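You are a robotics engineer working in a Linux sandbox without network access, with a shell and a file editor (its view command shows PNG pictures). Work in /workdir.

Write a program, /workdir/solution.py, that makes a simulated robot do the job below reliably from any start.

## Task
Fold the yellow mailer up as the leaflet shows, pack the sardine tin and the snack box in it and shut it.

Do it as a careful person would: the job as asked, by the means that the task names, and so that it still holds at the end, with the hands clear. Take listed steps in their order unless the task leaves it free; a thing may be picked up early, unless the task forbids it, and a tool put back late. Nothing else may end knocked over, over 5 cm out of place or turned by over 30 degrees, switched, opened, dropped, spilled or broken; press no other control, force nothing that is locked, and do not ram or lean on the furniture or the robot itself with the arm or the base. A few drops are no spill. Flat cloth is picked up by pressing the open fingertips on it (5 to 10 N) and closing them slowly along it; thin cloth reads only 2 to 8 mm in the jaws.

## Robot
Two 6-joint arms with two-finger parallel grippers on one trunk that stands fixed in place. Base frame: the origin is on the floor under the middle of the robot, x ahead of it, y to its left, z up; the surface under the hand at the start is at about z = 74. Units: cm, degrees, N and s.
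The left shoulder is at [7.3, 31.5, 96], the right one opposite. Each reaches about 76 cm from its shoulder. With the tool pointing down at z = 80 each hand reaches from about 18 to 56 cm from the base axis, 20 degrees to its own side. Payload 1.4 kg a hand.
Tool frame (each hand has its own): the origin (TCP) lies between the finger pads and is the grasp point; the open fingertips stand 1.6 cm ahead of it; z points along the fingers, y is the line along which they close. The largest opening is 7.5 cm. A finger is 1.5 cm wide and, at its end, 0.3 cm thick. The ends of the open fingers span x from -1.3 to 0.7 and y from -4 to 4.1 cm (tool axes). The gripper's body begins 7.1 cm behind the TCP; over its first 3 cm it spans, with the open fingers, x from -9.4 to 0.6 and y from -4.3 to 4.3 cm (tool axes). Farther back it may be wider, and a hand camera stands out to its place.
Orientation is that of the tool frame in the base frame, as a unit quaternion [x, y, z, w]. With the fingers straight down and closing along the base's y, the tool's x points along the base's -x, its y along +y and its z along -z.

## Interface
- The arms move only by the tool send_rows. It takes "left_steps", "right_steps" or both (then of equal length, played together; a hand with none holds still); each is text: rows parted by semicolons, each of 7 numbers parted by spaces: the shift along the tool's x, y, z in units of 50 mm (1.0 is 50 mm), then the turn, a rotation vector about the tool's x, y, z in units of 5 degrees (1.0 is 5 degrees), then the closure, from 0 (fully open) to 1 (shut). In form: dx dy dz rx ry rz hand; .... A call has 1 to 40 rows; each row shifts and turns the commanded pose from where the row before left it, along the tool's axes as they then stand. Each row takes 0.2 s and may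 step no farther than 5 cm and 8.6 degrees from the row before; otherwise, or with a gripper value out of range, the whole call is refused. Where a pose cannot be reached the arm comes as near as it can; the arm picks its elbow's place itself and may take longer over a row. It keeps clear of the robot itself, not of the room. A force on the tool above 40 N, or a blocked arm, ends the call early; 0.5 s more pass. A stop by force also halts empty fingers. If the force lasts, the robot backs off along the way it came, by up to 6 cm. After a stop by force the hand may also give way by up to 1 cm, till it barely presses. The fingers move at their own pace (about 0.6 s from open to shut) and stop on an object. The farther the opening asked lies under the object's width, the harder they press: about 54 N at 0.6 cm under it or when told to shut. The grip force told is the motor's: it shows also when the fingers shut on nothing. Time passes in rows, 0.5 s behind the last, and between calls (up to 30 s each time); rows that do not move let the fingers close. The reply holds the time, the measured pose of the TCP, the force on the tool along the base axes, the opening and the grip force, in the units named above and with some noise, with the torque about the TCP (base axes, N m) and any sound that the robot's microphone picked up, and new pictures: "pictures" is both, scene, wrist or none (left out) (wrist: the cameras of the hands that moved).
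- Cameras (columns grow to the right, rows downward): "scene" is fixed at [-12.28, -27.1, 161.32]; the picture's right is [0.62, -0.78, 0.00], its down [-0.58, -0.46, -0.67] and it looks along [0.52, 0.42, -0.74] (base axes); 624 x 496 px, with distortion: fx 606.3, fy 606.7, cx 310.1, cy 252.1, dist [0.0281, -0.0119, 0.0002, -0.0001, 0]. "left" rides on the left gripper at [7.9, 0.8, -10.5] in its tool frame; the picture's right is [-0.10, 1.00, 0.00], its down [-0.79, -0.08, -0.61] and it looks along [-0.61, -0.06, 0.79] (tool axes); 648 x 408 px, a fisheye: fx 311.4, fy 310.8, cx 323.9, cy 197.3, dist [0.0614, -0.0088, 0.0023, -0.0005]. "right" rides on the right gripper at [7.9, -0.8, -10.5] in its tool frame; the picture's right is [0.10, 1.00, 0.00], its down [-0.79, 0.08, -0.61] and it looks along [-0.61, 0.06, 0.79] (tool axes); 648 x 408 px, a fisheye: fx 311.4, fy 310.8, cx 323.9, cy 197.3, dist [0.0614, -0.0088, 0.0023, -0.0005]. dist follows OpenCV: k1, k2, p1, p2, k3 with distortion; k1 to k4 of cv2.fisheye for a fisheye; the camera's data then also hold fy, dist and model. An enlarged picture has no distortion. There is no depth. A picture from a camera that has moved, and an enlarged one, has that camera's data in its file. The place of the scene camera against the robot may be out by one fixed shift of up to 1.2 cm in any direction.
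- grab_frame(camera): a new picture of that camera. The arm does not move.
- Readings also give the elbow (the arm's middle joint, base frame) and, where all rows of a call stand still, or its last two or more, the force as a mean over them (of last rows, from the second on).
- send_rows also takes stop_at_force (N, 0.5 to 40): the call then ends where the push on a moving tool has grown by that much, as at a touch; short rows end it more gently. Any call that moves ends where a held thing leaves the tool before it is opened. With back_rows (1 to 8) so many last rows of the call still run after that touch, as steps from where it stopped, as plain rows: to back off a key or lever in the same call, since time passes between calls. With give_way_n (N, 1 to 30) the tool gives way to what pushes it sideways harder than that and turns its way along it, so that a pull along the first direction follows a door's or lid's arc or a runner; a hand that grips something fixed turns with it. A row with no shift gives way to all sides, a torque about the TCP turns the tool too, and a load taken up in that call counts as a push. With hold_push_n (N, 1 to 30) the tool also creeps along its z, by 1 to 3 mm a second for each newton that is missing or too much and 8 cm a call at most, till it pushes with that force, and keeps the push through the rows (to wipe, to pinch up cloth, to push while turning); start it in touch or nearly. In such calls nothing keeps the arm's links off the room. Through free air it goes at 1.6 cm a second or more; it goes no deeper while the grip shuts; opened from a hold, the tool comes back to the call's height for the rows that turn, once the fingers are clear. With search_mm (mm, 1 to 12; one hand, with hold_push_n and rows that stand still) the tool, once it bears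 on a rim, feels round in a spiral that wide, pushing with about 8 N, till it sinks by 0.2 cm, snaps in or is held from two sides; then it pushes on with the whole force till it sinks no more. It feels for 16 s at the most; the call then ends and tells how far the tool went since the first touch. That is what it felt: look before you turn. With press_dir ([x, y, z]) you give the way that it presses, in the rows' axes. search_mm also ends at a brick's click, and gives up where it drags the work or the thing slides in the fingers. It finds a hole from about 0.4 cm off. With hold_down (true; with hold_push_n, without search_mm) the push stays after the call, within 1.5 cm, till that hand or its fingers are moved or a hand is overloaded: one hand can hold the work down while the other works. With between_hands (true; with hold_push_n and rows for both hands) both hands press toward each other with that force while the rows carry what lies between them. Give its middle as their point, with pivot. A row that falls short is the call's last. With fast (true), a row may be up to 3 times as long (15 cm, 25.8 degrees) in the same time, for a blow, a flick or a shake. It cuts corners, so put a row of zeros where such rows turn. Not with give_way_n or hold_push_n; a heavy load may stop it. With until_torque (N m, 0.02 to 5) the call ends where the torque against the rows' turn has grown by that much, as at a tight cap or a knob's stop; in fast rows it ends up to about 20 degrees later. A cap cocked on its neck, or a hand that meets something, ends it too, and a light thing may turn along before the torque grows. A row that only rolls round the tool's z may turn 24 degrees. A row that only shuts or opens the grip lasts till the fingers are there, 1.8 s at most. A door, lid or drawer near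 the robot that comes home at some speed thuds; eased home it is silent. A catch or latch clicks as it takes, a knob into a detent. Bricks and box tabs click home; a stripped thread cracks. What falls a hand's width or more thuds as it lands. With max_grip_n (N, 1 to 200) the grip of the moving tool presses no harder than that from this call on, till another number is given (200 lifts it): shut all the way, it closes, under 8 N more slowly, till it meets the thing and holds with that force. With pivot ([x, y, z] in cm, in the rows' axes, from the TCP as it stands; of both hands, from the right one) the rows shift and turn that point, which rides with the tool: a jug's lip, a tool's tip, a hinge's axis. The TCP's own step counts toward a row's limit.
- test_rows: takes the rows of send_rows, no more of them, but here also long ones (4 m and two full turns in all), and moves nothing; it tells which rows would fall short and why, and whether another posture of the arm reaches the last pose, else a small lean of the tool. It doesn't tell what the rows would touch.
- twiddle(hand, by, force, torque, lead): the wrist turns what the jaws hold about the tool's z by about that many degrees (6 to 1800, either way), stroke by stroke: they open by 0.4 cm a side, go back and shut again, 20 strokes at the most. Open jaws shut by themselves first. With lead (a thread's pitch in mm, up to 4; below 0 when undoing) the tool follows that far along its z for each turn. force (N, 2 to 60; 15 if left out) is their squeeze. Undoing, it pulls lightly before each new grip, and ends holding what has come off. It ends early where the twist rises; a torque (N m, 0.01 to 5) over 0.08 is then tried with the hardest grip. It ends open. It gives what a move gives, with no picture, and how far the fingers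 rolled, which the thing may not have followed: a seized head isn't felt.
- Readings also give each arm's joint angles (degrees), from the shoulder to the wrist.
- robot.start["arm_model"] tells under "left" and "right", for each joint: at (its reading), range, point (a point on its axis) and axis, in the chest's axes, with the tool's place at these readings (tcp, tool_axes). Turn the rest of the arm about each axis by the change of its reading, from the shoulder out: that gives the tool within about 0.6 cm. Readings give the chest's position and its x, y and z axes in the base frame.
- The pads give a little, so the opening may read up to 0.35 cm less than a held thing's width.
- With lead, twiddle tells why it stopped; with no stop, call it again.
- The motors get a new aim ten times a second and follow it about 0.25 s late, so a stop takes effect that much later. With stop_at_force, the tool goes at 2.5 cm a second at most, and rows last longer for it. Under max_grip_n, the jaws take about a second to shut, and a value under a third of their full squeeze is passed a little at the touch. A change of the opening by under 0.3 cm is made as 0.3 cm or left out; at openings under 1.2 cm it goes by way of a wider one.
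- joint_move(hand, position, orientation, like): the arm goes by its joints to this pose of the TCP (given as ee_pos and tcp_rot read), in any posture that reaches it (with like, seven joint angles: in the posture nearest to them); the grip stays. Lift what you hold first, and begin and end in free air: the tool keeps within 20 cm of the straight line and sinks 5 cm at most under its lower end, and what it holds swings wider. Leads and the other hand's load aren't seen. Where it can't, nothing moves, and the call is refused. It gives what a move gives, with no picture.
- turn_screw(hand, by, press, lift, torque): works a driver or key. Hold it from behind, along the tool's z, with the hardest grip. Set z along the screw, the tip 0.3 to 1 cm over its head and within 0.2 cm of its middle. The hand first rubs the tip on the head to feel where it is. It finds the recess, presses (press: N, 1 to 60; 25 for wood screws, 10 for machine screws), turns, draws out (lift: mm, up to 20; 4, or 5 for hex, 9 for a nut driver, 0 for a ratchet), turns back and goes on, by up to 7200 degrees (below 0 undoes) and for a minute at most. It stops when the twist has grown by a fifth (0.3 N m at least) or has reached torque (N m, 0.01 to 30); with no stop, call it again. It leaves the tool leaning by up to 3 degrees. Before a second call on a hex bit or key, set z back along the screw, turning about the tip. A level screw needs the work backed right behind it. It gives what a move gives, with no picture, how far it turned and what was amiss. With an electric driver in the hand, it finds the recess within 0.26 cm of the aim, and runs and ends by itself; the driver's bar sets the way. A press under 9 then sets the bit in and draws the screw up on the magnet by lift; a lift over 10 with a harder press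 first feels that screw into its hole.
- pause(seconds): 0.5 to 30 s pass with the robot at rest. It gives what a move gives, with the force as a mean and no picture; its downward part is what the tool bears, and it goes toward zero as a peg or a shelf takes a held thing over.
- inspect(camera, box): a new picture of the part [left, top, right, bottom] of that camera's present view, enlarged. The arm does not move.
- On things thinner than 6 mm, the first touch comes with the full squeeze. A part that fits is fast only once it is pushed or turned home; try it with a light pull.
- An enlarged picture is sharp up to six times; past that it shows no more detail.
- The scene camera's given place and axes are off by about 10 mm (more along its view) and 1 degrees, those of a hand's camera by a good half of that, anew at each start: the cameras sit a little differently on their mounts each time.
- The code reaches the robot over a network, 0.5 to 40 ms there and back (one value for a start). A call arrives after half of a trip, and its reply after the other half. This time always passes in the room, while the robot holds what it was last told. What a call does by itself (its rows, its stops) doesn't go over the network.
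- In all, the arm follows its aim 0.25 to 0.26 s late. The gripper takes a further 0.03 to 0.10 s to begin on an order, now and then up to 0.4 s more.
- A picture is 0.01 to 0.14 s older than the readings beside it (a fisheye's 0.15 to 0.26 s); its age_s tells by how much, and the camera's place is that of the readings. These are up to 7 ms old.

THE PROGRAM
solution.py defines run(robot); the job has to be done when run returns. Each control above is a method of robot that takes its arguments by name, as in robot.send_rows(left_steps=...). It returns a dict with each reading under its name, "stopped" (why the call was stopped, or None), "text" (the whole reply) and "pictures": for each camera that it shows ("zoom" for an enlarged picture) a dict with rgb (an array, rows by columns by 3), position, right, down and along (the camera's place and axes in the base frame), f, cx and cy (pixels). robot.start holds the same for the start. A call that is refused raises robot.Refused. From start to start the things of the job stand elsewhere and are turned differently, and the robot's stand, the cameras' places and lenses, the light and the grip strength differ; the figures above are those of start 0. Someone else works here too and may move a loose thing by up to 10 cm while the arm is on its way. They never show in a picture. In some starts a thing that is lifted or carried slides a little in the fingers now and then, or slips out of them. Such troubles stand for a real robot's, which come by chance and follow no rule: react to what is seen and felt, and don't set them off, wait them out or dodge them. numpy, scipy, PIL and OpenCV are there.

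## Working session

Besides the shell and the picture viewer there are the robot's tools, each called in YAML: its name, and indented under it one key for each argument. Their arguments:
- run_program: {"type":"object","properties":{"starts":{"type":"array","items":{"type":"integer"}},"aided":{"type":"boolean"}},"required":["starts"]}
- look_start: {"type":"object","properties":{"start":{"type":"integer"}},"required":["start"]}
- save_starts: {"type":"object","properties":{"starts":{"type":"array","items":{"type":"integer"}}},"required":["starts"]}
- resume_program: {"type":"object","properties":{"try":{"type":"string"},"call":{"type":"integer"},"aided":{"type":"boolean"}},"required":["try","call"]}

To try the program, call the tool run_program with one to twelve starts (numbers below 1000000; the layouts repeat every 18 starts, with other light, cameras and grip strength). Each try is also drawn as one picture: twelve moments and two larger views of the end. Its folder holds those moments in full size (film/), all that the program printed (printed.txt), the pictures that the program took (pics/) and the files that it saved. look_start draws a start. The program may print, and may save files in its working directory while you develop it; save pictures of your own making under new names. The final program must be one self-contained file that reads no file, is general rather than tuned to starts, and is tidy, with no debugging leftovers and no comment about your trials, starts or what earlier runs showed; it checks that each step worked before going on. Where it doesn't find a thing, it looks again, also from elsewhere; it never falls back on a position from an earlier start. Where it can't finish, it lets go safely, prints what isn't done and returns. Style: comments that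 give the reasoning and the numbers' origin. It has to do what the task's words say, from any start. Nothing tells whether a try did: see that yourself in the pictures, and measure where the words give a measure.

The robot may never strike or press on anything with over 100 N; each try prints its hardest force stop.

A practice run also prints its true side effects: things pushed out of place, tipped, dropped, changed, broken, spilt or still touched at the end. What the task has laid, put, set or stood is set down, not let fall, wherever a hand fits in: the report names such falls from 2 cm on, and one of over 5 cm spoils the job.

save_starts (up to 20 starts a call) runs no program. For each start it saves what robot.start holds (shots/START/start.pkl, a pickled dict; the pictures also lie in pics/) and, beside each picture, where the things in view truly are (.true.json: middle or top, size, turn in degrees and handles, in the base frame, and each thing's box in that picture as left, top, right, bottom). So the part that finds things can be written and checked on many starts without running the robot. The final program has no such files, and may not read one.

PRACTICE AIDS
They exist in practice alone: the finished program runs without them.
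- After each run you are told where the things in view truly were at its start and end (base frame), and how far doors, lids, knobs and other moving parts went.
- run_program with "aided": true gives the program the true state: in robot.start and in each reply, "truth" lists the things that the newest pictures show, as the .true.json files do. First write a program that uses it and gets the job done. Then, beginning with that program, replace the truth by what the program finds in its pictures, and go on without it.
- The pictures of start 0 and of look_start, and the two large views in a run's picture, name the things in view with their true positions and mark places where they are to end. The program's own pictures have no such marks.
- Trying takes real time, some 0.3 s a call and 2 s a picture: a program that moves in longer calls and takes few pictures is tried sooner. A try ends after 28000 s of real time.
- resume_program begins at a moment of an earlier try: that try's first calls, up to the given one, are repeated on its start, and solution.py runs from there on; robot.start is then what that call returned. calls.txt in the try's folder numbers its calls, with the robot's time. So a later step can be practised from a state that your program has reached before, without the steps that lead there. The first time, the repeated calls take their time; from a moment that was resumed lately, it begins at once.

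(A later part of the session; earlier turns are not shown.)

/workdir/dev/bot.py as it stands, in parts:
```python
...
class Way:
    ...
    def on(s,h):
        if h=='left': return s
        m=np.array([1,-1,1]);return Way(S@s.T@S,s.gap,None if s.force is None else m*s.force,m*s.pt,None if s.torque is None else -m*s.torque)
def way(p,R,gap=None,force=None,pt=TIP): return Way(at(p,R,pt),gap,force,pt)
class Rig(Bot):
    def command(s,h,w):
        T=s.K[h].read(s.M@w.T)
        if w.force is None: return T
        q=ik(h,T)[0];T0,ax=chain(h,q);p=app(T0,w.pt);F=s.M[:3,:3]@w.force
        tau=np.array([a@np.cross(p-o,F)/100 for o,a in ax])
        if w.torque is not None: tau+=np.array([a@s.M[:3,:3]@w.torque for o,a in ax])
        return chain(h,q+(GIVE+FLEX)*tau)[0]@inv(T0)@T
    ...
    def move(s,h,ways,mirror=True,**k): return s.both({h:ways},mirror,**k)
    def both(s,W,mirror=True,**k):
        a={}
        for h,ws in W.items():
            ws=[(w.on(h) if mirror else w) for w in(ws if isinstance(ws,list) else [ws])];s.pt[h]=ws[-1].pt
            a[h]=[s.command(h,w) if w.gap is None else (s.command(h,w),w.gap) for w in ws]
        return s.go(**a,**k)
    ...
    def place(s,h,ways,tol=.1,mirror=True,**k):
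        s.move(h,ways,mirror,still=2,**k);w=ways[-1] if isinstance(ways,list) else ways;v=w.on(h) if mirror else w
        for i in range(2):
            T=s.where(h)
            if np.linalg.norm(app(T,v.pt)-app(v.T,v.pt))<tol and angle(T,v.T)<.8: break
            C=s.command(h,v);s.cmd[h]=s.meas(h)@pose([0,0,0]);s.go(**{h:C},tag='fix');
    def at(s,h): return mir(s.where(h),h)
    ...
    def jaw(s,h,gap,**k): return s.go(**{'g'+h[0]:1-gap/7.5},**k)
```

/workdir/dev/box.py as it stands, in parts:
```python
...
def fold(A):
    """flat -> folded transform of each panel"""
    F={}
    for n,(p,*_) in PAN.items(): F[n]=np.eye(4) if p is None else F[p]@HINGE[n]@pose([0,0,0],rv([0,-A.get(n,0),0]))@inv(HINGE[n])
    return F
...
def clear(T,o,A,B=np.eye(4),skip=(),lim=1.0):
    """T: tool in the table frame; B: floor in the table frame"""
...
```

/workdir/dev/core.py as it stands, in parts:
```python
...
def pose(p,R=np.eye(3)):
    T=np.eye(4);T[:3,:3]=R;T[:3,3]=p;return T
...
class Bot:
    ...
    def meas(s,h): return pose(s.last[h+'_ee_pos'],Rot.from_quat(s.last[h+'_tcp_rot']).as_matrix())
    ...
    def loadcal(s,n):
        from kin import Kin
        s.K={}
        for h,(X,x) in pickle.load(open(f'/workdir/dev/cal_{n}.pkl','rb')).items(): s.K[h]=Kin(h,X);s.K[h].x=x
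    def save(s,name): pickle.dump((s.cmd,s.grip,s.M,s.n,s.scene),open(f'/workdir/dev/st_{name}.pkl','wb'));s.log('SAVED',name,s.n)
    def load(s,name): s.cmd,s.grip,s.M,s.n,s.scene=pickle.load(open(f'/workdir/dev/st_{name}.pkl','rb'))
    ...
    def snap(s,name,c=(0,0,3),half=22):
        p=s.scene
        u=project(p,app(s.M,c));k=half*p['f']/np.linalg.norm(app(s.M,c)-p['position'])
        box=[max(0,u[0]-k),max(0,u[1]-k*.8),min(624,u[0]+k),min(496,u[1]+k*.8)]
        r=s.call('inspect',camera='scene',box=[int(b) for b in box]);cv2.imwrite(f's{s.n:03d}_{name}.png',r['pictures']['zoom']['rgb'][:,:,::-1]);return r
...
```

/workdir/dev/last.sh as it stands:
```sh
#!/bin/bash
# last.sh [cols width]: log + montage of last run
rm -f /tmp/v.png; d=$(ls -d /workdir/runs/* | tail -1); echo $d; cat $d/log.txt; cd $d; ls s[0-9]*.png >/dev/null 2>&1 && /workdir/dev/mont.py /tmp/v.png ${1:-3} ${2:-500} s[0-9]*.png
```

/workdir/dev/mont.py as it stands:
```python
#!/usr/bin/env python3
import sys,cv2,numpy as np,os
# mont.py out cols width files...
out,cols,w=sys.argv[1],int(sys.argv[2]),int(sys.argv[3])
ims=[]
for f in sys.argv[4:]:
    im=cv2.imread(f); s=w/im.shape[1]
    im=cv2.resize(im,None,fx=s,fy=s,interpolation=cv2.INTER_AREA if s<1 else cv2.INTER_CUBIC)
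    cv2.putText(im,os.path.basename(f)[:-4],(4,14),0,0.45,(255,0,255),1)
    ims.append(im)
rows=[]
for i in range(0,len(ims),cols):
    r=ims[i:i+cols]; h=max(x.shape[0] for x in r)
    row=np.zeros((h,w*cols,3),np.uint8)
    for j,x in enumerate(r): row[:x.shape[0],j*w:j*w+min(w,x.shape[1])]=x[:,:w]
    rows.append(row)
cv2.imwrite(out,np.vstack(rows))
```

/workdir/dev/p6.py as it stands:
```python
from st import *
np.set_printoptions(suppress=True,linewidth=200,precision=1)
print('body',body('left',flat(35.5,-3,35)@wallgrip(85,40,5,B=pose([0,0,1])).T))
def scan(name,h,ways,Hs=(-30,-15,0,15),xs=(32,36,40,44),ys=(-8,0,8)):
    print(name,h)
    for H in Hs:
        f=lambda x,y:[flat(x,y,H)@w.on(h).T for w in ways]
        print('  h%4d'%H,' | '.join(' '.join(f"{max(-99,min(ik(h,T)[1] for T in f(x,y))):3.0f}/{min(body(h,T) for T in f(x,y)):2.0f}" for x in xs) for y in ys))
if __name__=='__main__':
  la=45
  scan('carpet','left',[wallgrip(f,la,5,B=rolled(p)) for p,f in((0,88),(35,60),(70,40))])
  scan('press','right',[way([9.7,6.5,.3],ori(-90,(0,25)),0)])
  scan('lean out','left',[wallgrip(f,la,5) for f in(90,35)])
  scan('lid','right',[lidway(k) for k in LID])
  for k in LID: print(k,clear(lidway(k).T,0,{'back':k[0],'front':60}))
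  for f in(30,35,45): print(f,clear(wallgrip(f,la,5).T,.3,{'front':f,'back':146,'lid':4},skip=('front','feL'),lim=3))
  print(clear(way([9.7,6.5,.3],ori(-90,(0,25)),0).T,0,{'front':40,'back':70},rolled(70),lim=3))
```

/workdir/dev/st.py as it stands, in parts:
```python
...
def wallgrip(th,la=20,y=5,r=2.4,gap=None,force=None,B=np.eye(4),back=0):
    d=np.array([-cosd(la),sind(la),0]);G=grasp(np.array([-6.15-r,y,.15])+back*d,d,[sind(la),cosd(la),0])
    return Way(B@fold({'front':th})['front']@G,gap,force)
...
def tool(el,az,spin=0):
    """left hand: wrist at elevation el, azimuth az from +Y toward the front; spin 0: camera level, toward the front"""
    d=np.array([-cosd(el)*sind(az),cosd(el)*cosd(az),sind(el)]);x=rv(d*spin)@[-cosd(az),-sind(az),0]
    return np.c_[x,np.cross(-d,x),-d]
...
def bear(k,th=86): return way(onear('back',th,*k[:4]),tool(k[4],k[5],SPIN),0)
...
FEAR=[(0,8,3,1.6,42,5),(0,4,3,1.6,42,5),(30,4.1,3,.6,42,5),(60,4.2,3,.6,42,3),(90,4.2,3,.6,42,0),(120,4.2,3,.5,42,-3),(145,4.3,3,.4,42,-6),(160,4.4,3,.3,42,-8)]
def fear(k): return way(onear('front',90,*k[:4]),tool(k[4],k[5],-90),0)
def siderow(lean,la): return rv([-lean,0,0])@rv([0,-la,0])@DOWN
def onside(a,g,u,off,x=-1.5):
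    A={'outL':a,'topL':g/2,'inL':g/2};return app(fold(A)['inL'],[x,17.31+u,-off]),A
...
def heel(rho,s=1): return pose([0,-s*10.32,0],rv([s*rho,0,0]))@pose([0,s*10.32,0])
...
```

View /tmp/v.png

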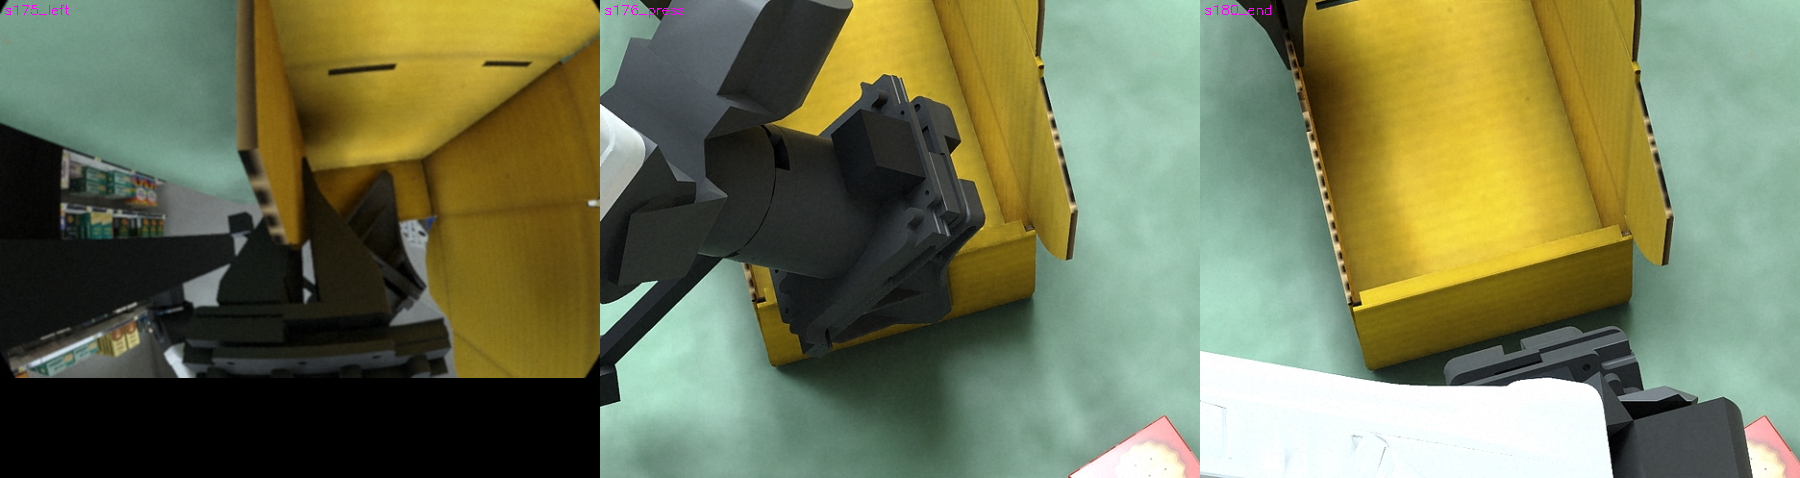

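```bash
cd /workdir/dev
cat >> st.py <<'E'
# outer angle, fold angle, distance along the inner wall, offset, lean, gap, lean to the front, X
SIDEP=[(20,0,4,1.6,55,0,22,1),(40,0,4,.7,55,0,28,1.5),(65,0,4,.35,52,0,38,2.2),(90,0,4,.3,46,3,45,2.5),(90,30,4,.25,40,6,45,2.5),(90,60,4,.15,32,6.5,45,2.5),(90,85,4,.1,25,6.5,45,2.5),(90,105,4.1,0,18,6,45,2.5),(90,130,4.3,0,10,4.8,45,2.5),(90,150,4.8,0,3,3.8,45,2.5)]
def sideway(k):
    p,A=onside(*k[:4],k[7]);return way(p,siderow(k[4],k[6]),k[5],pt=[.1,-k[5]/2,1.6])
def sidegrip(gap=None,z=1.4,y=9.95,B=np.eye(4)): return Way(B@at([2.5,y,z],siderow(0,45)),gap)
def sideroll(b,g,h,hold):
    R=siderow(58,22)
    b.move(g,way([1,28,8],R,0),tag='near')
    b.move(h,hold(heel(11,-1)),tag='heel',step=1,turn=2)
    b.place(g,way([1,27,1.2],R,0),tag='low');b.move(g,way([1,21.5,1.2],R,0),tag='under')
    b.both({g:sideway(SIDEP[0]),h:hold(np.eye(4))},tag='s20',step=1,turn=2)
    for k in SIDEP[1:]: b.move(g,sideway(k),step=1.5,tag=f's{k[0]}/{k[1]}')
    b.move(g,sidegrip(3.2,1.3,9.3),tag='low',still=2,step=.7)
    b.move(g,sidegrip(0,1.3,9.9),tag='close',still=5)
    b.jaw(g,1.2,still=2,tag='ease')
    for f in(5,18):
        w=sidegrip(1.2,.8,9.9);w.force=[0,0,-f];w.pt=np.array([.6,0,-7.1]);b.move(g,w,tag=f'press{f}',step=.5,still=3)
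    b.move(g,sidegrip(1.2,1.6),tag='up')
def ears(b,g,th):
    b.move(g,[way([9,22,8],tool(30,2,10),0)],tag='near')
    b.place(g,bear(BEAR[0],th),tag='b0')
    b.move(g,[bear(k,th) for k in BEAR[1:]],step=1.5,tag='bear',still=12)
    b.move(g,[bear(k,th) for k in BEAR[-2:3:-1]]+[way([0,14,4],tool(30,20,10),0)],tag='back',step=2)
    b.move(g,[way([-2,19,9],tool(42,5,-40),0),way([-8,19,6],tool(42,5,-90),0)],tag='over')
    b.place(g,fear(FEAR[0]),tag='f0')
    b.move(g,[fear(k) for k in FEAR[1:]],step=1.5,tag='fear',still=12)
    b.move(g,[fear(k) for k in FEAR[-2:3:-1]]+[way([-1,14,5],tool(42,0,-90),0),way([-1,22,10],tool(42,0,-60),0)],tag='back',step=2)
BEAR=[(0,8,1.5,1.8,30,2),(0,4.2,1.5,1.8,30,2),(30,4.2,1.5,.8,30,10),(60,4.2,1.5,.6,30,18),(90,4.2,1.4,.4,30,25),(120,4.2,1.4,.3,30,28),(145,4.3,1.4,.4,30,30),(160,4.4,1.4,.5,30,32)]
E
cat > p9.py <<'E'
from p6 import *
W={'back':88,'front':90}
for k in SIDEP: w=sideway(k);print(k,app(w.T,w.pt).round(1),app(w.T,w.pt*[1,-1,1]).round(1),clear(w.T,k[5],dict(W,feL=90,beL=90,**onside(*k[:4])[1]),lim=.9))
k=dict(Hs=(-10,0,10),xs=(37,39,41),ys=(-4,0,4))
scan('side','right',[sideway(k) for k in SIDEP]+[sidegrip()],**k)
E
python3 p9.py
cat > exp.py <<'E'
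from st import *
def run(robot):
    b=Rig(robot);b.load('i');b.loadcal(15);h='right';g='left';b.box()
    b.move(h,[sidegrip(3,9)],tag='above');b.place(h,sidegrip(3,1.8),tag='down');b.jaw(h,0,still=4,tag='grip')
    b.jaw(g,3,still=2,tag='release');b.move(g,wallgrip(90,42,5,back=9,gap=3),tag='out');b.box()
    b.move(g,way([-2,24,14],tool(42,0,-20),0),tag='away');b.box()
    ears(b,g,88);b.snap('ears',(0,0,5),25)
    sideroll(b,g,h,lambda B:sidegrip(None,1.8,B=S@B@S@np.eye(4) if 0 else B))
    b.save('j');b.snap('end',(0,0,5),25)
E

```

```text
body 15.949760237694093
(20, 0, 4, 1.6, 55, 0, 22, 1) [ 1.  21.2  2.3] [ 1.  21.2  2.3] {'inL': '0.4@-h3x0'}
(40, 0, 4, 0.7, 55, 0, 28, 1.5) [ 1.5 19.3  6.6] [ 1.5 19.3  6.6] {'inL': '0.2@-h3x1'}
(65, 0, 4, 0.35, 52, 0, 38, 2.2) [ 2.2 15.4  9.9] [ 2.2 15.4  9.9] {'inL': '0.0@-h0x1'}
(90, 0, 4, 0.3, 46, 3, 45, 2.5) [ 2.5 10.8 11.1] [ 2.5 12.9  9. ] {'inL': '0.0@-h0x1'}
(90, 30, 4, 0.25, 40, 6, 45, 2.5) [ 2.5  8.5 10.8] [ 2.5 13.1  6.9] {'inL': '0.0@-h0x1'}
(90, 60, 4, 0.15, 32, 6.5, 45, 2.5) [2.5 6.7 9.3] [ 2.5 12.2  5.9] {'inL': '0.0@-h0x0'}
(90, 85, 4, 0.1, 25, 6.5, 45, 2.5) [2.5 5.9 7.6] [ 2.5 11.8  4.8] {'inL': '0.0@-h0x0'}
(90, 105, 4.1, 0, 18, 6, 45, 2.5) [2.5 5.8 6. ] [ 2.5 11.5  4.1] {'outL': '0.9@+h0x1', 'inL': '0.0@-h0x0'}
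(90, 130, 4.3, 0, 10, 4.8, 45, 2.5) [2.5 6.3 4.1] [ 2.5 11.   3.3] {'beL': '0.8@+h0x1', 'outL': '0.5@+h0x1', 'inL': '0.0@-h0x0'}
(90, 150, 4.8, 0, 3, 3.8, 45, 2.5) [2.5 7.1 2.6] [ 2.5 10.9  2.4] {'feL': '0.9@+h4x1', 'beL': '0.8@+h0x1', 'outL': '0.4@+h0x1', 'topL': '0.8@+h4x-2', 'inL': '0.0@-h0x0'}
side right
  h -10   9/18  13/20  18/22 |  10/17  14/19  19/21 |  11/17  16/19  20/21
  h   0  17/22  22/24  27/26 |  19/22  23/24  28/26 |  22/22  26/24  31/26
  h  10  28/24  30/26  30/28 |  29/24  31/26  31/28 |  31/24  32/26  32/28
```

resume_program:
  try: "045_start15"
  call: 179
  aided: true

```text
start 15: the program ran to its end; ended at 389 s after 44 calls; force stops 0; side effects: mailer right side is still touched; mailer right inner is still touched; mailer left inner is still touched; mailer left roll is still touched; picture: runs/046_start15/film.png
truly, at the start (base frame, cm): yellow mailer middle [41.2, 0.2, 74.1], turned -81.0 degrees; sardine tin middle [54.1, 31.5, 75.0], turned -29.0 degrees; yellow mailer inside top [41.6, 0.2, 74.3], turned -81.0 degrees; snack box middle [59.5, -28.3, 75.0], turned 142.0 degrees; saltine stack middle [50.2, 48.2, 78.3], turned -83.0 degrees; tomato paste can middle [50.2, 57.0, 78.3], turned -83.0 degrees; saltine stack middle [59.0, 57.0, 78.3], turned -97.0 degrees; salsa jar middle [59.0, 48.2, 78.0], turned -97.0 degrees; drying sachet pack middle [54.2, -51.0, 79.2], turned -83.0 degrees; storage caddy middle [56.2, 74.5, 77.0], turned -90.0 degrees; yellow mailer left inner wall middle [38.1, 20.4, 74.1], turned to 0.0 degrees (shut 90.0, open 0.0); tomato paste can middle [67.8, 48.2, 78.3], turned -97.0 degrees; salsa jar middle [67.8, 57.0, 78.0], turned -83.0 degrees; yellow mailer right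 inner wall middle [44.4, -20.0, 74.1], turned to 0.0 degrees (shut 90.0, open 0.0); yellow mailer left wall top middle [38.6, 17.0, 74.1], turned to 0.0 degrees (shut 90.0, open 0.0); yellow mailer right front ear middle [34.1, -13.8, 74.1], turned to -0.0 degrees (shut 90.0, open 0.0)
truly, at the end (base frame, cm): yellow mailer middle [40.2, -0.7, 74.2], turned -90.0 degrees; sardine tin middle [47.6, 25.5, 75.0], turned -32.0 degrees; yellow mailer inside top [40.6, -0.7, 74.4], turned -90.0 degrees; snack box middle [49.8, -24.4, 75.0], turned 108.0 degrees; yellow mailer left back ear middle [43.7, 9.4, 77.3], turned to 89.6 degrees (shut 90.0, open 0.0); yellow mailer right inner wall middle [40.2, -10.3, 77.4], turned to 88.2 degrees (shut 90.0, open 0.0); yellow mailer right outer wall middle [40.3, -11.0, 77.4], turned to 90.1 degrees (shut 90.0, open 0.0); yellow mailer left outer wall middle [40.2, 9.7, 77.3], turned to 89.9 degrees (shut 90.0, open 0.0); yellow mailer left inner wall middle [40.2, 9.0, 77.6], turned to 109.1 degrees (shut 90.0, open 0.0); yellow mailer right back ear middle [43.8, -10.6, 77.4], turned to 89.7 degrees (shut 90.0, open 0.0); yellow mailer left wall top middle [40.2, 9.4, 80.6], turned to 69.4 degrees (shut 90.0, open 0.0); yellow mailer right wall top middle [40.2, -10.6, 80.6], turned to 92.3 degrees (shut 90.0, open 0.0); yellow mailer right front ear middle [36.8, -10.7, 77.4], turned to 89.7 degrees (shut 90.0, open 0.0); yellow mailer left front ear middle [36.7, 9.3, 77.2], turned to 89.6 degrees (shut 90.0, open 0.0); yellow mailer left lid wing middle [46.7, 11.0, 86.5], turned to 0.1 degrees (shut 90.0, open 0.0); yellow mailer back wall middle [46.5, -0.6, 77.4], turned to 88.0 degrees (shut 90.0, open 0.0)
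truly, parts that move: yellow mailer left inner wall turns from 90 (shut) to 0 (open) degrees: 0 at the start, 0 to 109.7 on the way, 109.1 at the end; yellow mailer right inner wall turns from 90 (shut) to 0 (open) degrees: 0 at the start, 0 to 107.7 on the way, 88.2 at the end; yellow mailer left wall top turns from 90 (shut) to 0 (open) degrees: 0 at the start, -0.1 to 98.8 on the way, 69.4 at the end; yellow mailer right front ear turns from 90 (shut) to 0 (open) degrees: -0 at the start, -0 to 89.9 on the way, 89.7 at the end; yellow mailer right outer wall turns from 90 (shut) to 0 (open) degrees: 90 at the start, 88.9 to 90.4 on the way, 90.1 at the end; yellow mailer right wall top turns from 90 (shut) to 0 (open) degrees: 89.9 at the start, 72.5 to 92.8 on the way, 92.3 at the end; yellow mailer right back ear turns from 90 (shut) to 0 (open) degrees: 89.6 at the start, 89.5 to 91.5 on the way, 89.7 at the end; yellow mailer front wall turns from 90 (shut) to 0 (open) degrees: 88.7 at the start, 88 to 88.7 on the way, 88.4 at the end
```

```bash
cd /workdir; dev/last.sh 2 600 | cut -c1-250 | grep -v fix
```

```text
/workdir/runs/046_start15
#180 above t317 R(2.42,-9.81,8.85) F(-1,-1,0) o3.04 | BW=88 FW=88 LWT=1 RBE=90 RFE=90 RIW=86 RWING=1 ROW=90 RWT=93 M=[40.0, -0.1, 74.2],1,t0 
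#181 down t319 R(2.48,-9.75,1.79) F(-0,1,0) o3.04 | BW=88 FW=88 LBE=-1 LWT=1 RBE=90 RFE=90 RIW=86 RWING=1 ROW=90 RWT=93 M=[39.9, -0.1, 74.2],1,t0 
#184 grip t322 R(2.38,-10.01,1.70) F(-0,-1,0) o0.84 | BW=88 FW=88 LBE=-1 LWT=1 RBE=90 RFE=90 RIW=88 RWING=1 ROW=90 RWT=93 M=[39.9, -0.2, 74.2],1,t0 
#185 release t323 L(-7.06,5.73,1.92) F(1,0,2) o3.01 | BW=88 FW=88 LBE=-1 LWT=1 RBE=90 RFE=90 RIW=88 RWING=1 ROW=90 RWT=92 M=[39.9, -0.2, 74.2],1,t0 
#186 out t325 L(-7.06,11.72,7.83) F(1,-0,-1) o3.01 | BW=88 FW=88 LWT=1 RBE=90 RFE=90 RIW=88 RWING=1 ROW=90 RWT=92 M=[39.9, -0.1, 74.2],1,t0 
#187 away t327 L(-2.63,24.34,13.15) F(3,2,-1) o0.0 | BW=88 FW=88 LWT=1 RBE=90 RFE=90 RIW=88 RWING=1 ROW=90 RWT=92 M=[39.9, -0.1, 74.2],1,t0 
#188 near t329 L(8.05,22.71,6.81) F(-7,-3,2) o0.0 | BW=88 FW=88 LBE=-1 LWT=1 RBE=90 RFE=90 RIW=88 RWING=1 ROW=90 RWT=92 M=[39.9, -0.1, 74.2],1,t0 
#189 b0 t330 L(8.28,19.34,1.87) F(1,2,5) o0.0 | BW=88 FW=88 LBE=-1 LWT=1 RBE=90 RFE=90 RIW=88 RWING=1 ROW=90 RWT=92 M=[39.9, -0.1, 74.2],1,t0 
#192 bear t338 L(3.66,6.04,0.60) F(-3,4,5) o0.0 | BW=88 FW=88 LBE=146 RBE=90 RFE=90 RIW=88 RWING=1 ROW=90 RWT=93 M=[40.1, -0.7, 74.2],1,t0 
#193 back t340 L(-1.74,13.50,2.22) F(-0,-1,-1) o0.0 | BW=88 LBE=81 RBE=90 RFE=90 RIW=88 RWING=1 ROW=90 RWT=92 M=[40.1, -0.5, 74.2],1,t0 
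#194 over t344 L(-9.30,18.64,5.04) F(4,-0,-2) o0.0 | BW=88 FW=88 RBE=90 RFE=90 RIW=88 RWING=1 ROW=90 RWT=92 M=[40.1, -0.4, 74.2],1,t0 
#195 f0 t345 L(-9.45,17.56,2.44) F(0,1,1) o0.0 | BW=88 FW=88 RBE=90 RFE=90 RIW=88 RWING=1 ROW=90 RWT=92 M=[40.1, -0.4, 74.2],1,t0 
#198 fear t352 L(-3.34,6.17,3.29) F(2,0,0) o0.0 | BW=88 FW=88 LBE=81 LFE=151 RBE=90 RFE=90 RIW=88 RWING=1 ROW=90 RWT=92 M=[40.2, -0.5, 74.2],0,t0 
#199 back t355 L(-0.74,21.91,10.24) F(-3,-1,1) o0.0 | BW=88 FW=88 RBE=90 RFE=90 RIW=88 RWING=1 ROW=90 RWT=92 M=[40.1, -0.4, 74.2],1,t0 
#201 near t358 L(1.29,27.98,8.31) F(0,1,1) o0.0 | BW=88 FW=88 RBE=90 RFE=90 RIW=88 RWING=1 ROW=90 RWT=92 M=[40.1, -0.4, 74.2],1,t0 
#202 heel t360 R(2.57,-10.48,1.68) F(1,1,-0) o0.84 | BW=88 FW=88 RBE=90 RFE=90 RIW=88 RWING=1 ROW=90 RWT=92 M=[39.9, -0.4, 75.9],1,t10 
#203 low t361 L(1.39,26.97,1.60) F(0,1,0) o0.0 | BW=88 FW=88 RBE=90 RFE=90 RIW=88 RWING=1 ROW=90 RWT=92 M=[39.9, -0.4, 75.9],1,t10 
#206 under t363 L(0.65,21.48,1.00) F(2,1,-2) o0.0 | BW=88 FW=88 LBE=81 RBE=90 RFE=90 RIW=88 RWING=1 ROW=90 RWT=92 M=[39.9, -0.4, 75.9],1,t10 
#207 s20 t365 L(0.82,21.38,1.75) F(0,2,-2) o0.0 R(2.39,-10.05,1.75) F(-1,-3,1) o0.84 | BW=88 FW=88 LBE=81 LIW=4 LOW=9 LWT=5 RBE=90 RFE=90 RIW=88 RWING=1 ROW=90 RWT=92 M=[39.9, -0.3, 74.3],1,t0 
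#208 s40/0 t366 L(1.42,19.60,5.87) F(2,2,-3) o0.0 | BW=88 LBE=81 LFE=84 LIW=8 LOW=24 LWT=9 RBE=90 RFE=90 RIW=88 RWING=1 ROW=90 RWT=92 M=[40.1, -0.5, 74.3],0,t0 
#209 s65/0 t368 L(1.96,15.87,9.03) F(1,2,-5) o0.0 | LBE=85 LFE=86 LIW=7 LOW=52 LWT=8 RBE=90 RFE=90 RIW=88 RWING=1 ROW=90 RWT=92 M=[40.2, -0.6, 74.3],0,t0 
#210 s90/0 t369 L(2.45,10.97,10.65) F(0,2,2) o2.98 | LBE=89 LFE=89 LIW=6 LOW=82 LWT=6 RBE=90 RFE=90 RIW=88 RWING=1 ROW=90 RWT=92 M=[40.2, -0.6, 74.2],0,t0 
#211 s90/30 t370 L(2.82,9.00,10.80) F(-0,3,-2) o6.01 | LBE=90 LFE=90 LIW=8 LOW=90 LWT=10 RBE=90 RFE=90 RIW=88 RWING=1 ROW=90 RWT=92 M=[40.2, -0.7, 74.2],0,t0 
#212 s90/60 t371 L(3.45,7.08,10.06) F(-0,2,2) o6.6 | LBE=90 LFE=90 LIW=13 LOW=90 LWT=32 RBE=90 RFE=90 RIW=88 RWING=1 ROW=90 RWT=92 M=[40.2, -0.7, 74.2],0,t0 
#213 s90/85 t372 L(3.46,5.68,8.88) F(-3,3,4) o6.63 | LBE=90 LFE=90 LIW=13 LOW=90 LWT=54 RBE=90 RFE=90 RIW=88 RWING=1 ROW=90 RWT=92 M=[40.2, -0.7, 74.2],0,t0 
#214 s90/105 t373 L(3.37,5.05,7.46) F(-3,3,3) o6.01 | BW=88 LBE=90 LFE=90 LIW=12 LOW=90 LWT=75 RBE=90 RFE=90 RIW=88 ROW=90 RWT=92 M=[40.2, -0.7, 74.2],0,t0 
#215 s90/130 t374 L(3.29,5.32,5.51) F(-2,1,3) o4.84 | BW=88 LBE=90 LFE=90 LIW=13 LOW=90 LWT=99 RBE=90 RFE=90 RIW=88 ROW=90 RWT=92 M=[40.2, -0.7, 74.2],0,t0 
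#216 s90/150 t375 L(3.58,6.14,4.01) F(0,-2,2) o3.78 | BW=88 LBE=89 LFE=89 LIW=40 LOW=88 LWT=98 RBE=90 RFE=90 RIW=88 ROW=90 RWT=92 M=[40.2, -0.7, 74.2],0,t0 
#217 low t376 L(3.61,8.29,2.60) F(-1,1,4) o3.04 | BW=88 LBE=90 LFE=90 LIW=56 LOW=89 LWT=98 RBE=90 RFE=90 RIW=88 ROW=90 RWT=92 M=[40.2, -0.7, 74.2],0,t0 
#218 close t378 L(3.75,8.51,2.60) F(-1,2,5) o1.71 | BW=88 LBE=90 LFE=90 LIW=90 LOW=90 LWT=78 RBE=90 RFE=90 RIW=88 ROW=90 RWT=93 M=[40.2, -0.9, 74.2],-1,t0 
#219 ease t380 L(3.84,9.28,2.67) F(-0,1,0) o1.15 | BW=88 LBE=90 LFE=90 LIW=109 LOW=90 LWT=70 RBE=90 RFE=90 RIW=88 ROW=90 RWT=92 M=[40.3, -0.8, 74.2],0,t0  left hand out of reach, approached as far as the arm can: row 1 (row 1: the arm can't take that
#220 press5 t383 L(-3.41,9.23,7.48) F(-2,3,17) o1.18 | BW=88 LBE=90 LFE=90 LIW=110 LOW=90 LWT=69 RBE=90 RFE=90 RIW=88 ROW=90 RWT=92 M=[40.2, -0.7, 74.2],0,t0 
#221 press18 t387 L(-3.53,9.25,6.92) F(-5,5,32) o1.21 | BW=88 LBE=90 LFE=90 LIW=110 LOW=90 LWT=69 RBE=90 RFE=90 RIW=88 ROW=90 RWT=92 M=[40.2, -0.7, 74.2],0,t0 
#222 up t389 L(3.79,8.99,2.66) F(-0,2,3) o1.18 | BW=88 LBE=90 LFE=90 LIW=109 LOW=90 LWT=69 RBE=90 RFE=90 RIW=88 ROW=90 RWT=92 M=[40.2, -0.7, 74.2],0,t0 
SAVED j 222
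```

View /tmp/v.png

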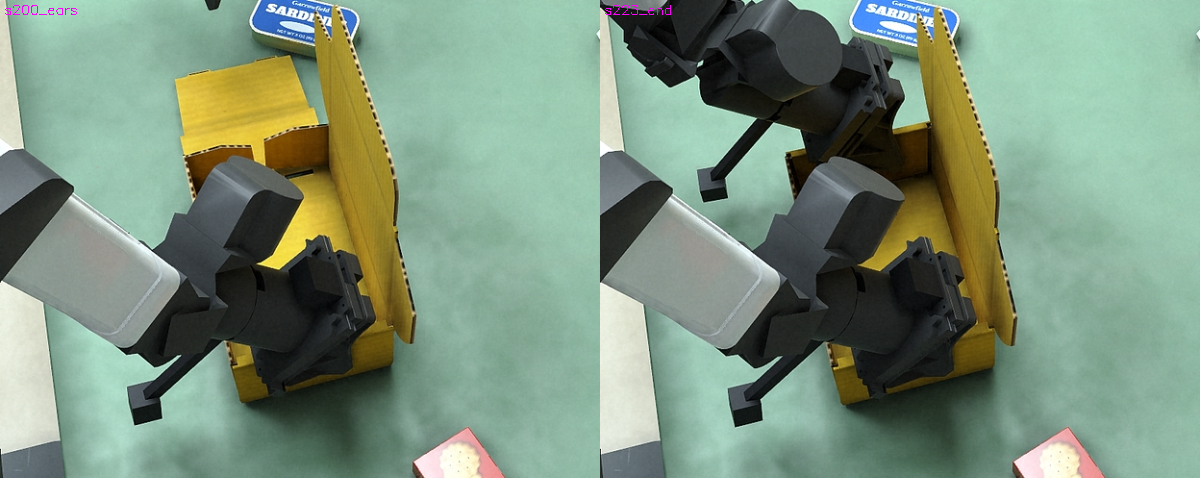

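```bash
cd /workdir; grep -E "^#21[6-9]|^#22" runs/046*/log.txt | cut -c200-700; cd dev; cat > p9.py <<'E'
from p6 import *
b=pickle.load(open('../runs/046_start15/rec.pkl','rb'))
for h,tag,C,T,F,Mo in b[-16:]:
    print(h,tag,ik(h,C)[0].round(),(ik(h,C)[0]-ik(h,T)[0]).round(1),np.round(F,0))
E
python3 p9.py
```

```text
 the arm can: row 1 (row 1: the arm can't take that pose from this posture; short by 0.0 cm and 4.0 degrees)



body 15.949760237694093
left s20 [ 11.  38. 132. -15. -54. -14.] [-0.3 -1.1  0.3 -0.1  0.  -0.4] [ 0.  2. -2.]
right s20 [ 36.  29. 133. -23. -22.  30.] [ 0.   0.1  0.1 -0.5  0.  -0.4] [-1. -3.  1.]
left s40/0 [  7.  27. 140. -27. -50. -27.] [-0.5 -1.3  0.1  0.3 -0.1 -0.2] [ 2.  2. -3.]
left s65/0 [ -3.  17. 149. -43. -34. -42.] [-0.6 -1.   0.2 -1.2 -0.1 -0.5] [ 1.  2. -5.]
left s90/0 [-16.  15. 152. -49. -16. -47.] [-0.3 -0.9 -0.1  0.2  0.1  0.1] [0. 2. 2.]
left s90/30 [-20.  16. 150. -45.  -9. -45.] [-0.7 -0.1 -0.4  0.8 -0.3  0.4] [-0.  3. -2.]
left s90/60 [-26.  17. 146. -38.   0. -42.] [-0.8  0.4  0.3  0.8 -0.6  0.4] [-0.  2.  2.]
left s90/85 [-30.  19. 143. -34.   7. -40.] [-0.5  0.7  0.1  1.9  0.   0.9] [-3.  3.  4.]
left s90/105 [-34.  21. 139. -30.  13. -38.] [-0.2  0.8 -0.1  2.5  0.5  0.9] [-3.  3.  3.]
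left s90/130 [-37.  25. 135. -25.  20. -36.] [-0.2  1.   0.3  1.7  0.9  0.8] [-2.  1.  3.]
left s90/150 [-39.  28. 132. -21.  26. -34.] [-0.1  1.   0.5  1.7  0.3  0.4] [ 0. -2.  2.]
left low [-40.  31. 131. -21.  28. -33.] [-0.2  1.   0.5  1.7  0.3  0.6] [-1.  1.  4.]
left close [-39.  30. 132. -22.  28. -32.] [-0.1  0.7  0.5  2.6  0.7  1.4] [-1.  2.  5.]
left press5 [-39.  33. 133. -21.  27. -32.] [ 0.5  2.4 -2.2 10.6 -1.7  0.7] [-2.  3. 17.]
left press18 [-39.  36. 135. -14.  26. -32.] [ 0.7  4.8  0.1 16.4 -3.1  0.9] [-5.  5. 32.]
left up [-39.  30. 132. -22.  28. -32.] [ 0.5 -0.4 -3.2 10.  -1.4  0.6] [-0.  2.  3.]
```

```bash
cd /workdir/dev
cat >> st.py <<'E'
def onside(a,g,u,off,x=-1.5):
    t=min(.72*g,92);A={'outL':a,'topL':t,'inL':g-t};return app(fold(A)['inL'],[x,17.31+u,-off]),A
SIDEP=[(20,0,4.4,1.5,55,0,22,1),(40,0,4.5,.7,55,0,28,1.5),(65,0,4.6,.3,52,0,38,2.2),(92,0,4.6,.1,46,3,45,2.5),(90,35,4.6,.1,40,6,45,2.5),(90,65,4.6,0,32,7,45,2.5),(90,90,4.6,0,25,7.2,45,2.5),(90,112,4.7,0,18,6.5,45,2.5),(90,135,4.9,0,10,5,45,2.5),(90,152,5.2,0,3,3.8,45,2.5)]
def sideroll(b,g,h,hold):
    R=siderow(58,22)
    b.move(g,way([1,28,8],R,0),tag='near')
    b.move(h,hold(heel(10,-1)),tag='heel',step=1,turn=2)
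    b.place(g,way([1,27,1.2],R,0),tag='low');b.move(g,way([1,21.8,1.2],R,0),tag='under')
    b.both({g:sideway(SIDEP[0]),h:hold(np.eye(4))},tag='s20',step=1,turn=2)
    for k in SIDEP[1:]:
        w=sideway(k)
        if k[1]>80: w.force=np.array([0,0,-3.])
        b.move(g,w,step=1.5,tag=f's{k[0]}/{k[1]}')
    w=sidegrip(3.2,1.2,9.3);w.force=np.array([0,0,-3.])
    b.move(g,w,tag='low',still=2,step=.7)
    b.move(g,sidegrip(0,1.2,9.9),tag='close',still=5)
    b.jaw(g,1.2,still=2,tag='ease')
    for f in(5,18):
        w=sidegrip(1.2,.8,9.9);w.force=[0,0,-f];w.pt=np.array([.6,0,-7.1]);b.move(g,w,tag=f'press{f}',step=.5,still=3)
    b.move(g,sidegrip(1.2,1.6),tag='up')
E
cat > exp.py <<'E'
from st import *
def run(robot):
    b=Rig(robot);b.load('j');b.n=199;b.loadcal(15);h='right';g='left'
    b.cmd={k:b.meas(k) for k in(h,g)};b.grip={h:1,g:1};b.box()
    b.cmd[h]=b.command(h,sidegrip(None,1.8).on(h))
    sideroll(b,g,h,lambda B:sidegrip(None,1.8,B=B))
    b.move(g,[sidegrip(3,1.8),Way(pose([-2,0,8])@sidegrip(3).T,3)],tag='off')
    b.save('j');b.snap('end',(0,0,5),25)
E

```

```text
(no output)
```

resume_program:
  try: "046_start15"
  call: 199
  aided: true

```text
start 15: the program ran to its end; ended at 388 s after 24 calls; force stops 0; side effects: mailer right side is still touched; mailer right inner is still touched; picture: runs/047_start15/film.png
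truly, at the start (base frame, cm): yellow mailer middle [41.2, 0.2, 74.1], turned -81.0 degrees; sardine tin middle [54.1, 31.5, 75.0], turned -29.0 degrees; yellow mailer inside top [41.6, 0.2, 74.3], turned -81.0 degrees; snack box middle [59.5, -28.3, 75.0], turned 142.0 degrees; saltine stack middle [50.2, 48.2, 78.3], turned -83.0 degrees; tomato paste can middle [50.2, 57.0, 78.3], turned -83.0 degrees; saltine stack middle [59.0, 57.0, 78.3], turned -97.0 degrees; salsa jar middle [59.0, 48.2, 78.0], turned -97.0 degrees; drying sachet pack middle [54.2, -51.0, 79.2], turned -83.0 degrees; storage caddy middle [56.2, 74.5, 77.0], turned -90.0 degrees; yellow mailer left inner wall middle [38.1, 20.4, 74.1], turned to 0.0 degrees (shut 90.0, open 0.0); tomato paste can middle [67.8, 48.2, 78.3], turned -97.0 degrees; salsa jar middle [67.8, 57.0, 78.0], turned -83.0 degrees; yellow mailer right inner wall middle [44.4, -20.0, 74.1], turned to 0.0 degrees (shut 90.0, open 0.0); yellow mailer left wall top middle [38.6, 17.0, 74.1], turned to 0.0 degrees (shut 90.0, open 0.0); yellow mailer right front ear middle [34.1, -13.8, 74.1], turned to -0.0 degrees (shut 90.0, open 0.0)
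truly, at the end (base frame, cm): yellow mailer middle [40.4, -0.6, 74.3], turned -90.0 degrees; sardine tin middle [47.6, 25.5, 75.0], turned -32.0 degrees; yellow mailer inside top [40.8, -0.6, 74.4], turned -90.0 degrees; snack box middle [49.8, -24.4, 75.0], turned 108.0 degrees; yellow mailer right outer wall middle [40.4, -10.9, 77.5], turned to 90.0 degrees (shut 90.0, open 0.0); yellow mailer right inner wall middle [40.4, -10.3, 77.5], turned to 88.7 degrees (shut 90.0, open 0.0); yellow mailer right back ear middle [44.0, -10.6, 77.5], turned to 89.6 degrees (shut 90.0, open 0.0); yellow mailer left wall top middle [40.4, 9.4, 80.6], turned to 69.6 degrees (shut 90.0, open 0.0); yellow mailer right wall top middle [40.4, -10.6, 80.6], turned to 91.8 degrees (shut 90.0, open 0.0); yellow mailer right front ear middle [36.9, -10.6, 77.4], turned to 89.6 degrees (shut 90.0, open 0.0); yellow mailer left inner wall middle [40.4, 9.0, 77.7], turned to 108.5 degrees (shut 90.0, open 0.0); yellow mailer left outer wall middle [40.4, 9.7, 77.4], turned to 89.8 degrees (shut 90.0, open 0.0); yellow mailer left front ear middle [36.8, 9.4, 77.3], turned to 89.6 degrees (shut 90.0, open 0.0); yellow mailer left back ear middle [44.0, 9.4, 77.4], turned to 89.6 degrees (shut 90.0, open 0.0); yellow mailer left lid wing middle [47.0, 11.0, 86.7], turned to 0.1 degrees (shut 90.0, open 0.0); yellow mailer back wall middle [46.7, -0.6, 77.5], turned to 87.1 degrees (shut 90.0, open 0.0)
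truly, parts that move: yellow mailer left inner wall turns from 90 (shut) to 0 (open) degrees: 0 at the start, 0 to 109.7 on the way, 108.5 at the end; yellow mailer right inner wall turns from 90 (shut) to 0 (open) degrees: 0 at the start, 0 to 88.7 on the way, 88.7 at the end; yellow mailer left wall top turns from 90 (shut) to 0 (open) degrees: 0 at the start, -0.1 to 98.6 on the way, 69.6 at the end; yellow mailer right front ear turns from 90 (shut) to 0 (open) degrees: -0 at the start, -0 to 89.9 on the way, 89.6 at the end; yellow mailer front wall turns from 90 (shut) to 0 (open) degrees: 88.2 at the start, 88.2 to 88.4 on the way, 88.4 at the end; yellow mailer left front ear turns from 90 (shut) to 0 (open) degrees: 0 at the start, 0 to 151.3 on the way, 89.6 at the end; yellow mailer left outer wall turns from 90 (shut) to 0 (open) degrees: 0.6 at the start, 0 to 90.4 on the way, 89.8 at the end; yellow mailer back wall turns from 90 (shut) to 0 (open) degrees: 87.9 at the start, 87 to 88 on the way, 87.1 at the end
```

```bash
cd /workdir; dev/last.sh 2 600 | sed 's/RBE=90 RFE=90//' | cut -c1-330 | grep -v fix
```

```text
/workdir/runs/047_start15
#200 near t358 L(0.86,28.07,7.96) F(-4,-3,2) o0.0 | BW=88 FW=88  RIW=88 RWING=1 ROW=90 RWT=92 M=[40.1, -0.4, 74.2],1,t0 
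#201 heel t360 R(2.39,-10.19,1.71) F(1,1,-0) o0.84 | BW=88 FW=88  RIW=88 RWING=1 ROW=90 RWT=92 M=[39.9, -0.4, 75.7],1,t9 
#202 low t361 L(1.02,27.11,1.33) F(-0,1,1) o0.0 | BW=88 FW=88  RIW=88 RWING=1 ROW=90 RWT=92 M=[39.9, -0.4, 75.7],1,t9 
#205 under t363 L(0.82,21.74,1.21) F(3,2,-4) o0.0 | BW=88 FW=88 LBE=81  RIW=88 RWING=1 ROW=90 RWT=92 M=[39.9, -0.4, 75.7],1,t9 
#206 s20 t365 L(1.06,21.75,2.13) F(1,1,-1) o0.0 R(2.23,-9.70,1.77) F(-1,-2,1) o0.84 | BW=88 FW=88 LBE=81 LIW=4 LOW=10 LWT=5  RIW=88 RWING=1 ROW=90 RWT=92 M=[40.0, -0.2, 74.4],1,t1 
#207 s40/0 t366 L(1.44,19.93,6.25) F(1,2,-3) o0.0 | BW=88 LBE=81 LFE=84 LIW=8 LOW=26 LWT=9  RIW=88 RWING=1 ROW=90 RWT=92 M=[40.1, -0.3, 74.4],1,t1 
#208 s65/0 t368 L(2.09,15.97,9.77) F(1,1,1) o0.0 | LBE=86 LFE=86 LIW=7 LOW=54 LWT=8  RIW=88 RWING=1 ROW=90 RWT=92 M=[40.2, -0.5, 74.3],0,t0 
#209 s92/0 t369 L(2.54,10.43,11.27) F(-1,2,0) o3.04 | LBE=89 LFE=89 LIW=6 LOW=87 LWT=7  RIW=88 RWING=1 ROW=90 RWT=92 M=[40.3, -0.6, 74.2],0,t0 
#210 s90/35 t370 L(3.12,8.15,11.40) F(-0,2,4) o6.01 | LBE=90 LFE=90 LIW=13 LOW=90 LWT=16  RIW=88 RWING=1 ROW=90 RWT=92 M=[40.2, -0.6, 74.2],0,t0 
#211 s90/65 t371 L(3.44,5.61,10.17) F(-2,3,4) o6.97 | LBE=90 LFE=90 LIW=14 LOW=90 LWT=43  RIW=88 ROW=90 RWT=92 M=[40.2, -0.6, 74.2],0,t0 
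#212 s90/90 t372 L(2.07,5.50,6.31) F(3,-2,-0) o7.01 | LBE=90 LFE=90 LIW=11 LOW=90 LWT=91  RIW=88 RWING=1 ROW=90 RWT=92 M=[40.2, -0.6, 74.2],0,t0 
#213 s90/112 t373 L(2.06,5.38,4.59) F(-1,2,4) o6.51 | BW=88 LBE=89 LFE=89 LIW=23 LOW=88 LWT=99  RIW=88 ROW=90 RWT=92 M=[40.2, -0.6, 74.2],0,t0 
#214 s90/135 t374 L(2.11,5.90,2.81) F(-0,0,3) o5.02 | BW=88 LBE=89 LFE=89 LIW=42 LOW=89 LWT=98  RIW=88 RWING=1 ROW=90 RWT=92 M=[40.2, -0.5, 74.2],0,t0 
#215 s90/152 t374 L(1.92,6.70,1.58) F(-1,1,4) o3.84 | BW=88 LBE=90 LFE=90 LIW=54 LOW=89 LWT=98  RIW=88 RWING=1 ROW=90 RWT=92 M=[40.1, -0.4, 74.2],1,t0 
#216 low t376 L(1.98,8.97,1.28) F(-3,2,7) o3.32 | BW=88 LBE=90 LFE=90 LIW=60 LOW=89 LWT=98  RIW=88 RWING=1 ROW=90 RWT=92 M=[40.1, -0.4, 74.2],1,t0 
#217 close t378 L(2.49,9.59,1.64) F(0,-0,4) o0.84 | BW=87 LBE=90 LFE=90 LIW=110 LOW=90 LWT=70  RIW=88 RWING=1 ROW=90 RWT=92 M=[40.7, -0.8, 74.4],0,t1 
#218 ease t379 L(2.63,9.56,1.73) F(-1,2,4) o1.08 | BW=87 LBE=90 LFE=90 LIW=109 LOW=90 LWT=69  RIW=89 RWING=1 ROW=90 RWT=92 M=[40.6, -0.7, 74.3],0,t1 
#219 press5 t381 L(-3.86,9.69,7.43) F(-2,2,14) o1.08 | BW=87 LBE=90 LFE=90 LIW=108 LOW=90 LWT=70  RIW=89 RWING=1 ROW=90 RWT=92 M=[40.6, -0.7, 74.3],0,t1 
#220 press18 t385 L(-3.84,9.55,7.23) F(-3,2,26) o1.08 | BW=87 LBE=90 LFE=90 LIW=108 LOW=90 LWT=70  RIW=89 RWING=1 ROW=90 RWT=92 M=[40.5, -0.7, 74.3],0,t1 
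#221 up t386 L(2.79,9.52,1.84) F(-2,3,2) o1.08 | BW=87 LBE=90 LFE=90 LIW=109 LOW=90 LWT=70  RIW=89 RWING=1 ROW=90 RWT=92 M=[40.5, -0.7, 74.3],0,t1 
#222 off t388 L(0.50,9.88,9.11) F(1,-1,-1) o2.98 | BW=87 LBE=90 LFE=90 LIW=108 LOW=90 LWT=70  RIW=89 ROW=90 RWT=92 M=[40.4, -0.6, 74.3],0,t1 
SAVED j 222
```

```bash
cd /workdir/dev; cat > exp.py <<'E'
from st import *
def run(robot):
    b=Rig(robot);b.load('j');b.n=217;b.loadcal(15);h='right';g='left'
    b.grip={h:1,g:1};b.cmd[g]=b.command(g,sidegrip(0,1.2,9.9))
    b.jaw(g,0,still=4,max_grip_n=10,tag='ease');b.log(b.last['left_grasp_force'])
    for f in(5,12,20,28):
        w=sidegrip(0,.8,9.9);w.force=[0,0,-f];w.pt=np.array([.6,0,-7.1]);b.move(g,w,tag=f'press{f}',step=.5,still=3);b.log(b.last['left_grasp_force'])
    b.move(g,sidegrip(0,1.6),tag='up')
    b.move(g,[sidegrip(3,1.8),Way(pose([-2,0,8])@sidegrip(3).T,3)],tag='off',max_grip_n=200)
    b.save('j');b.snap('end',(0,0,5),25)
E

```

```text
(no output)
```

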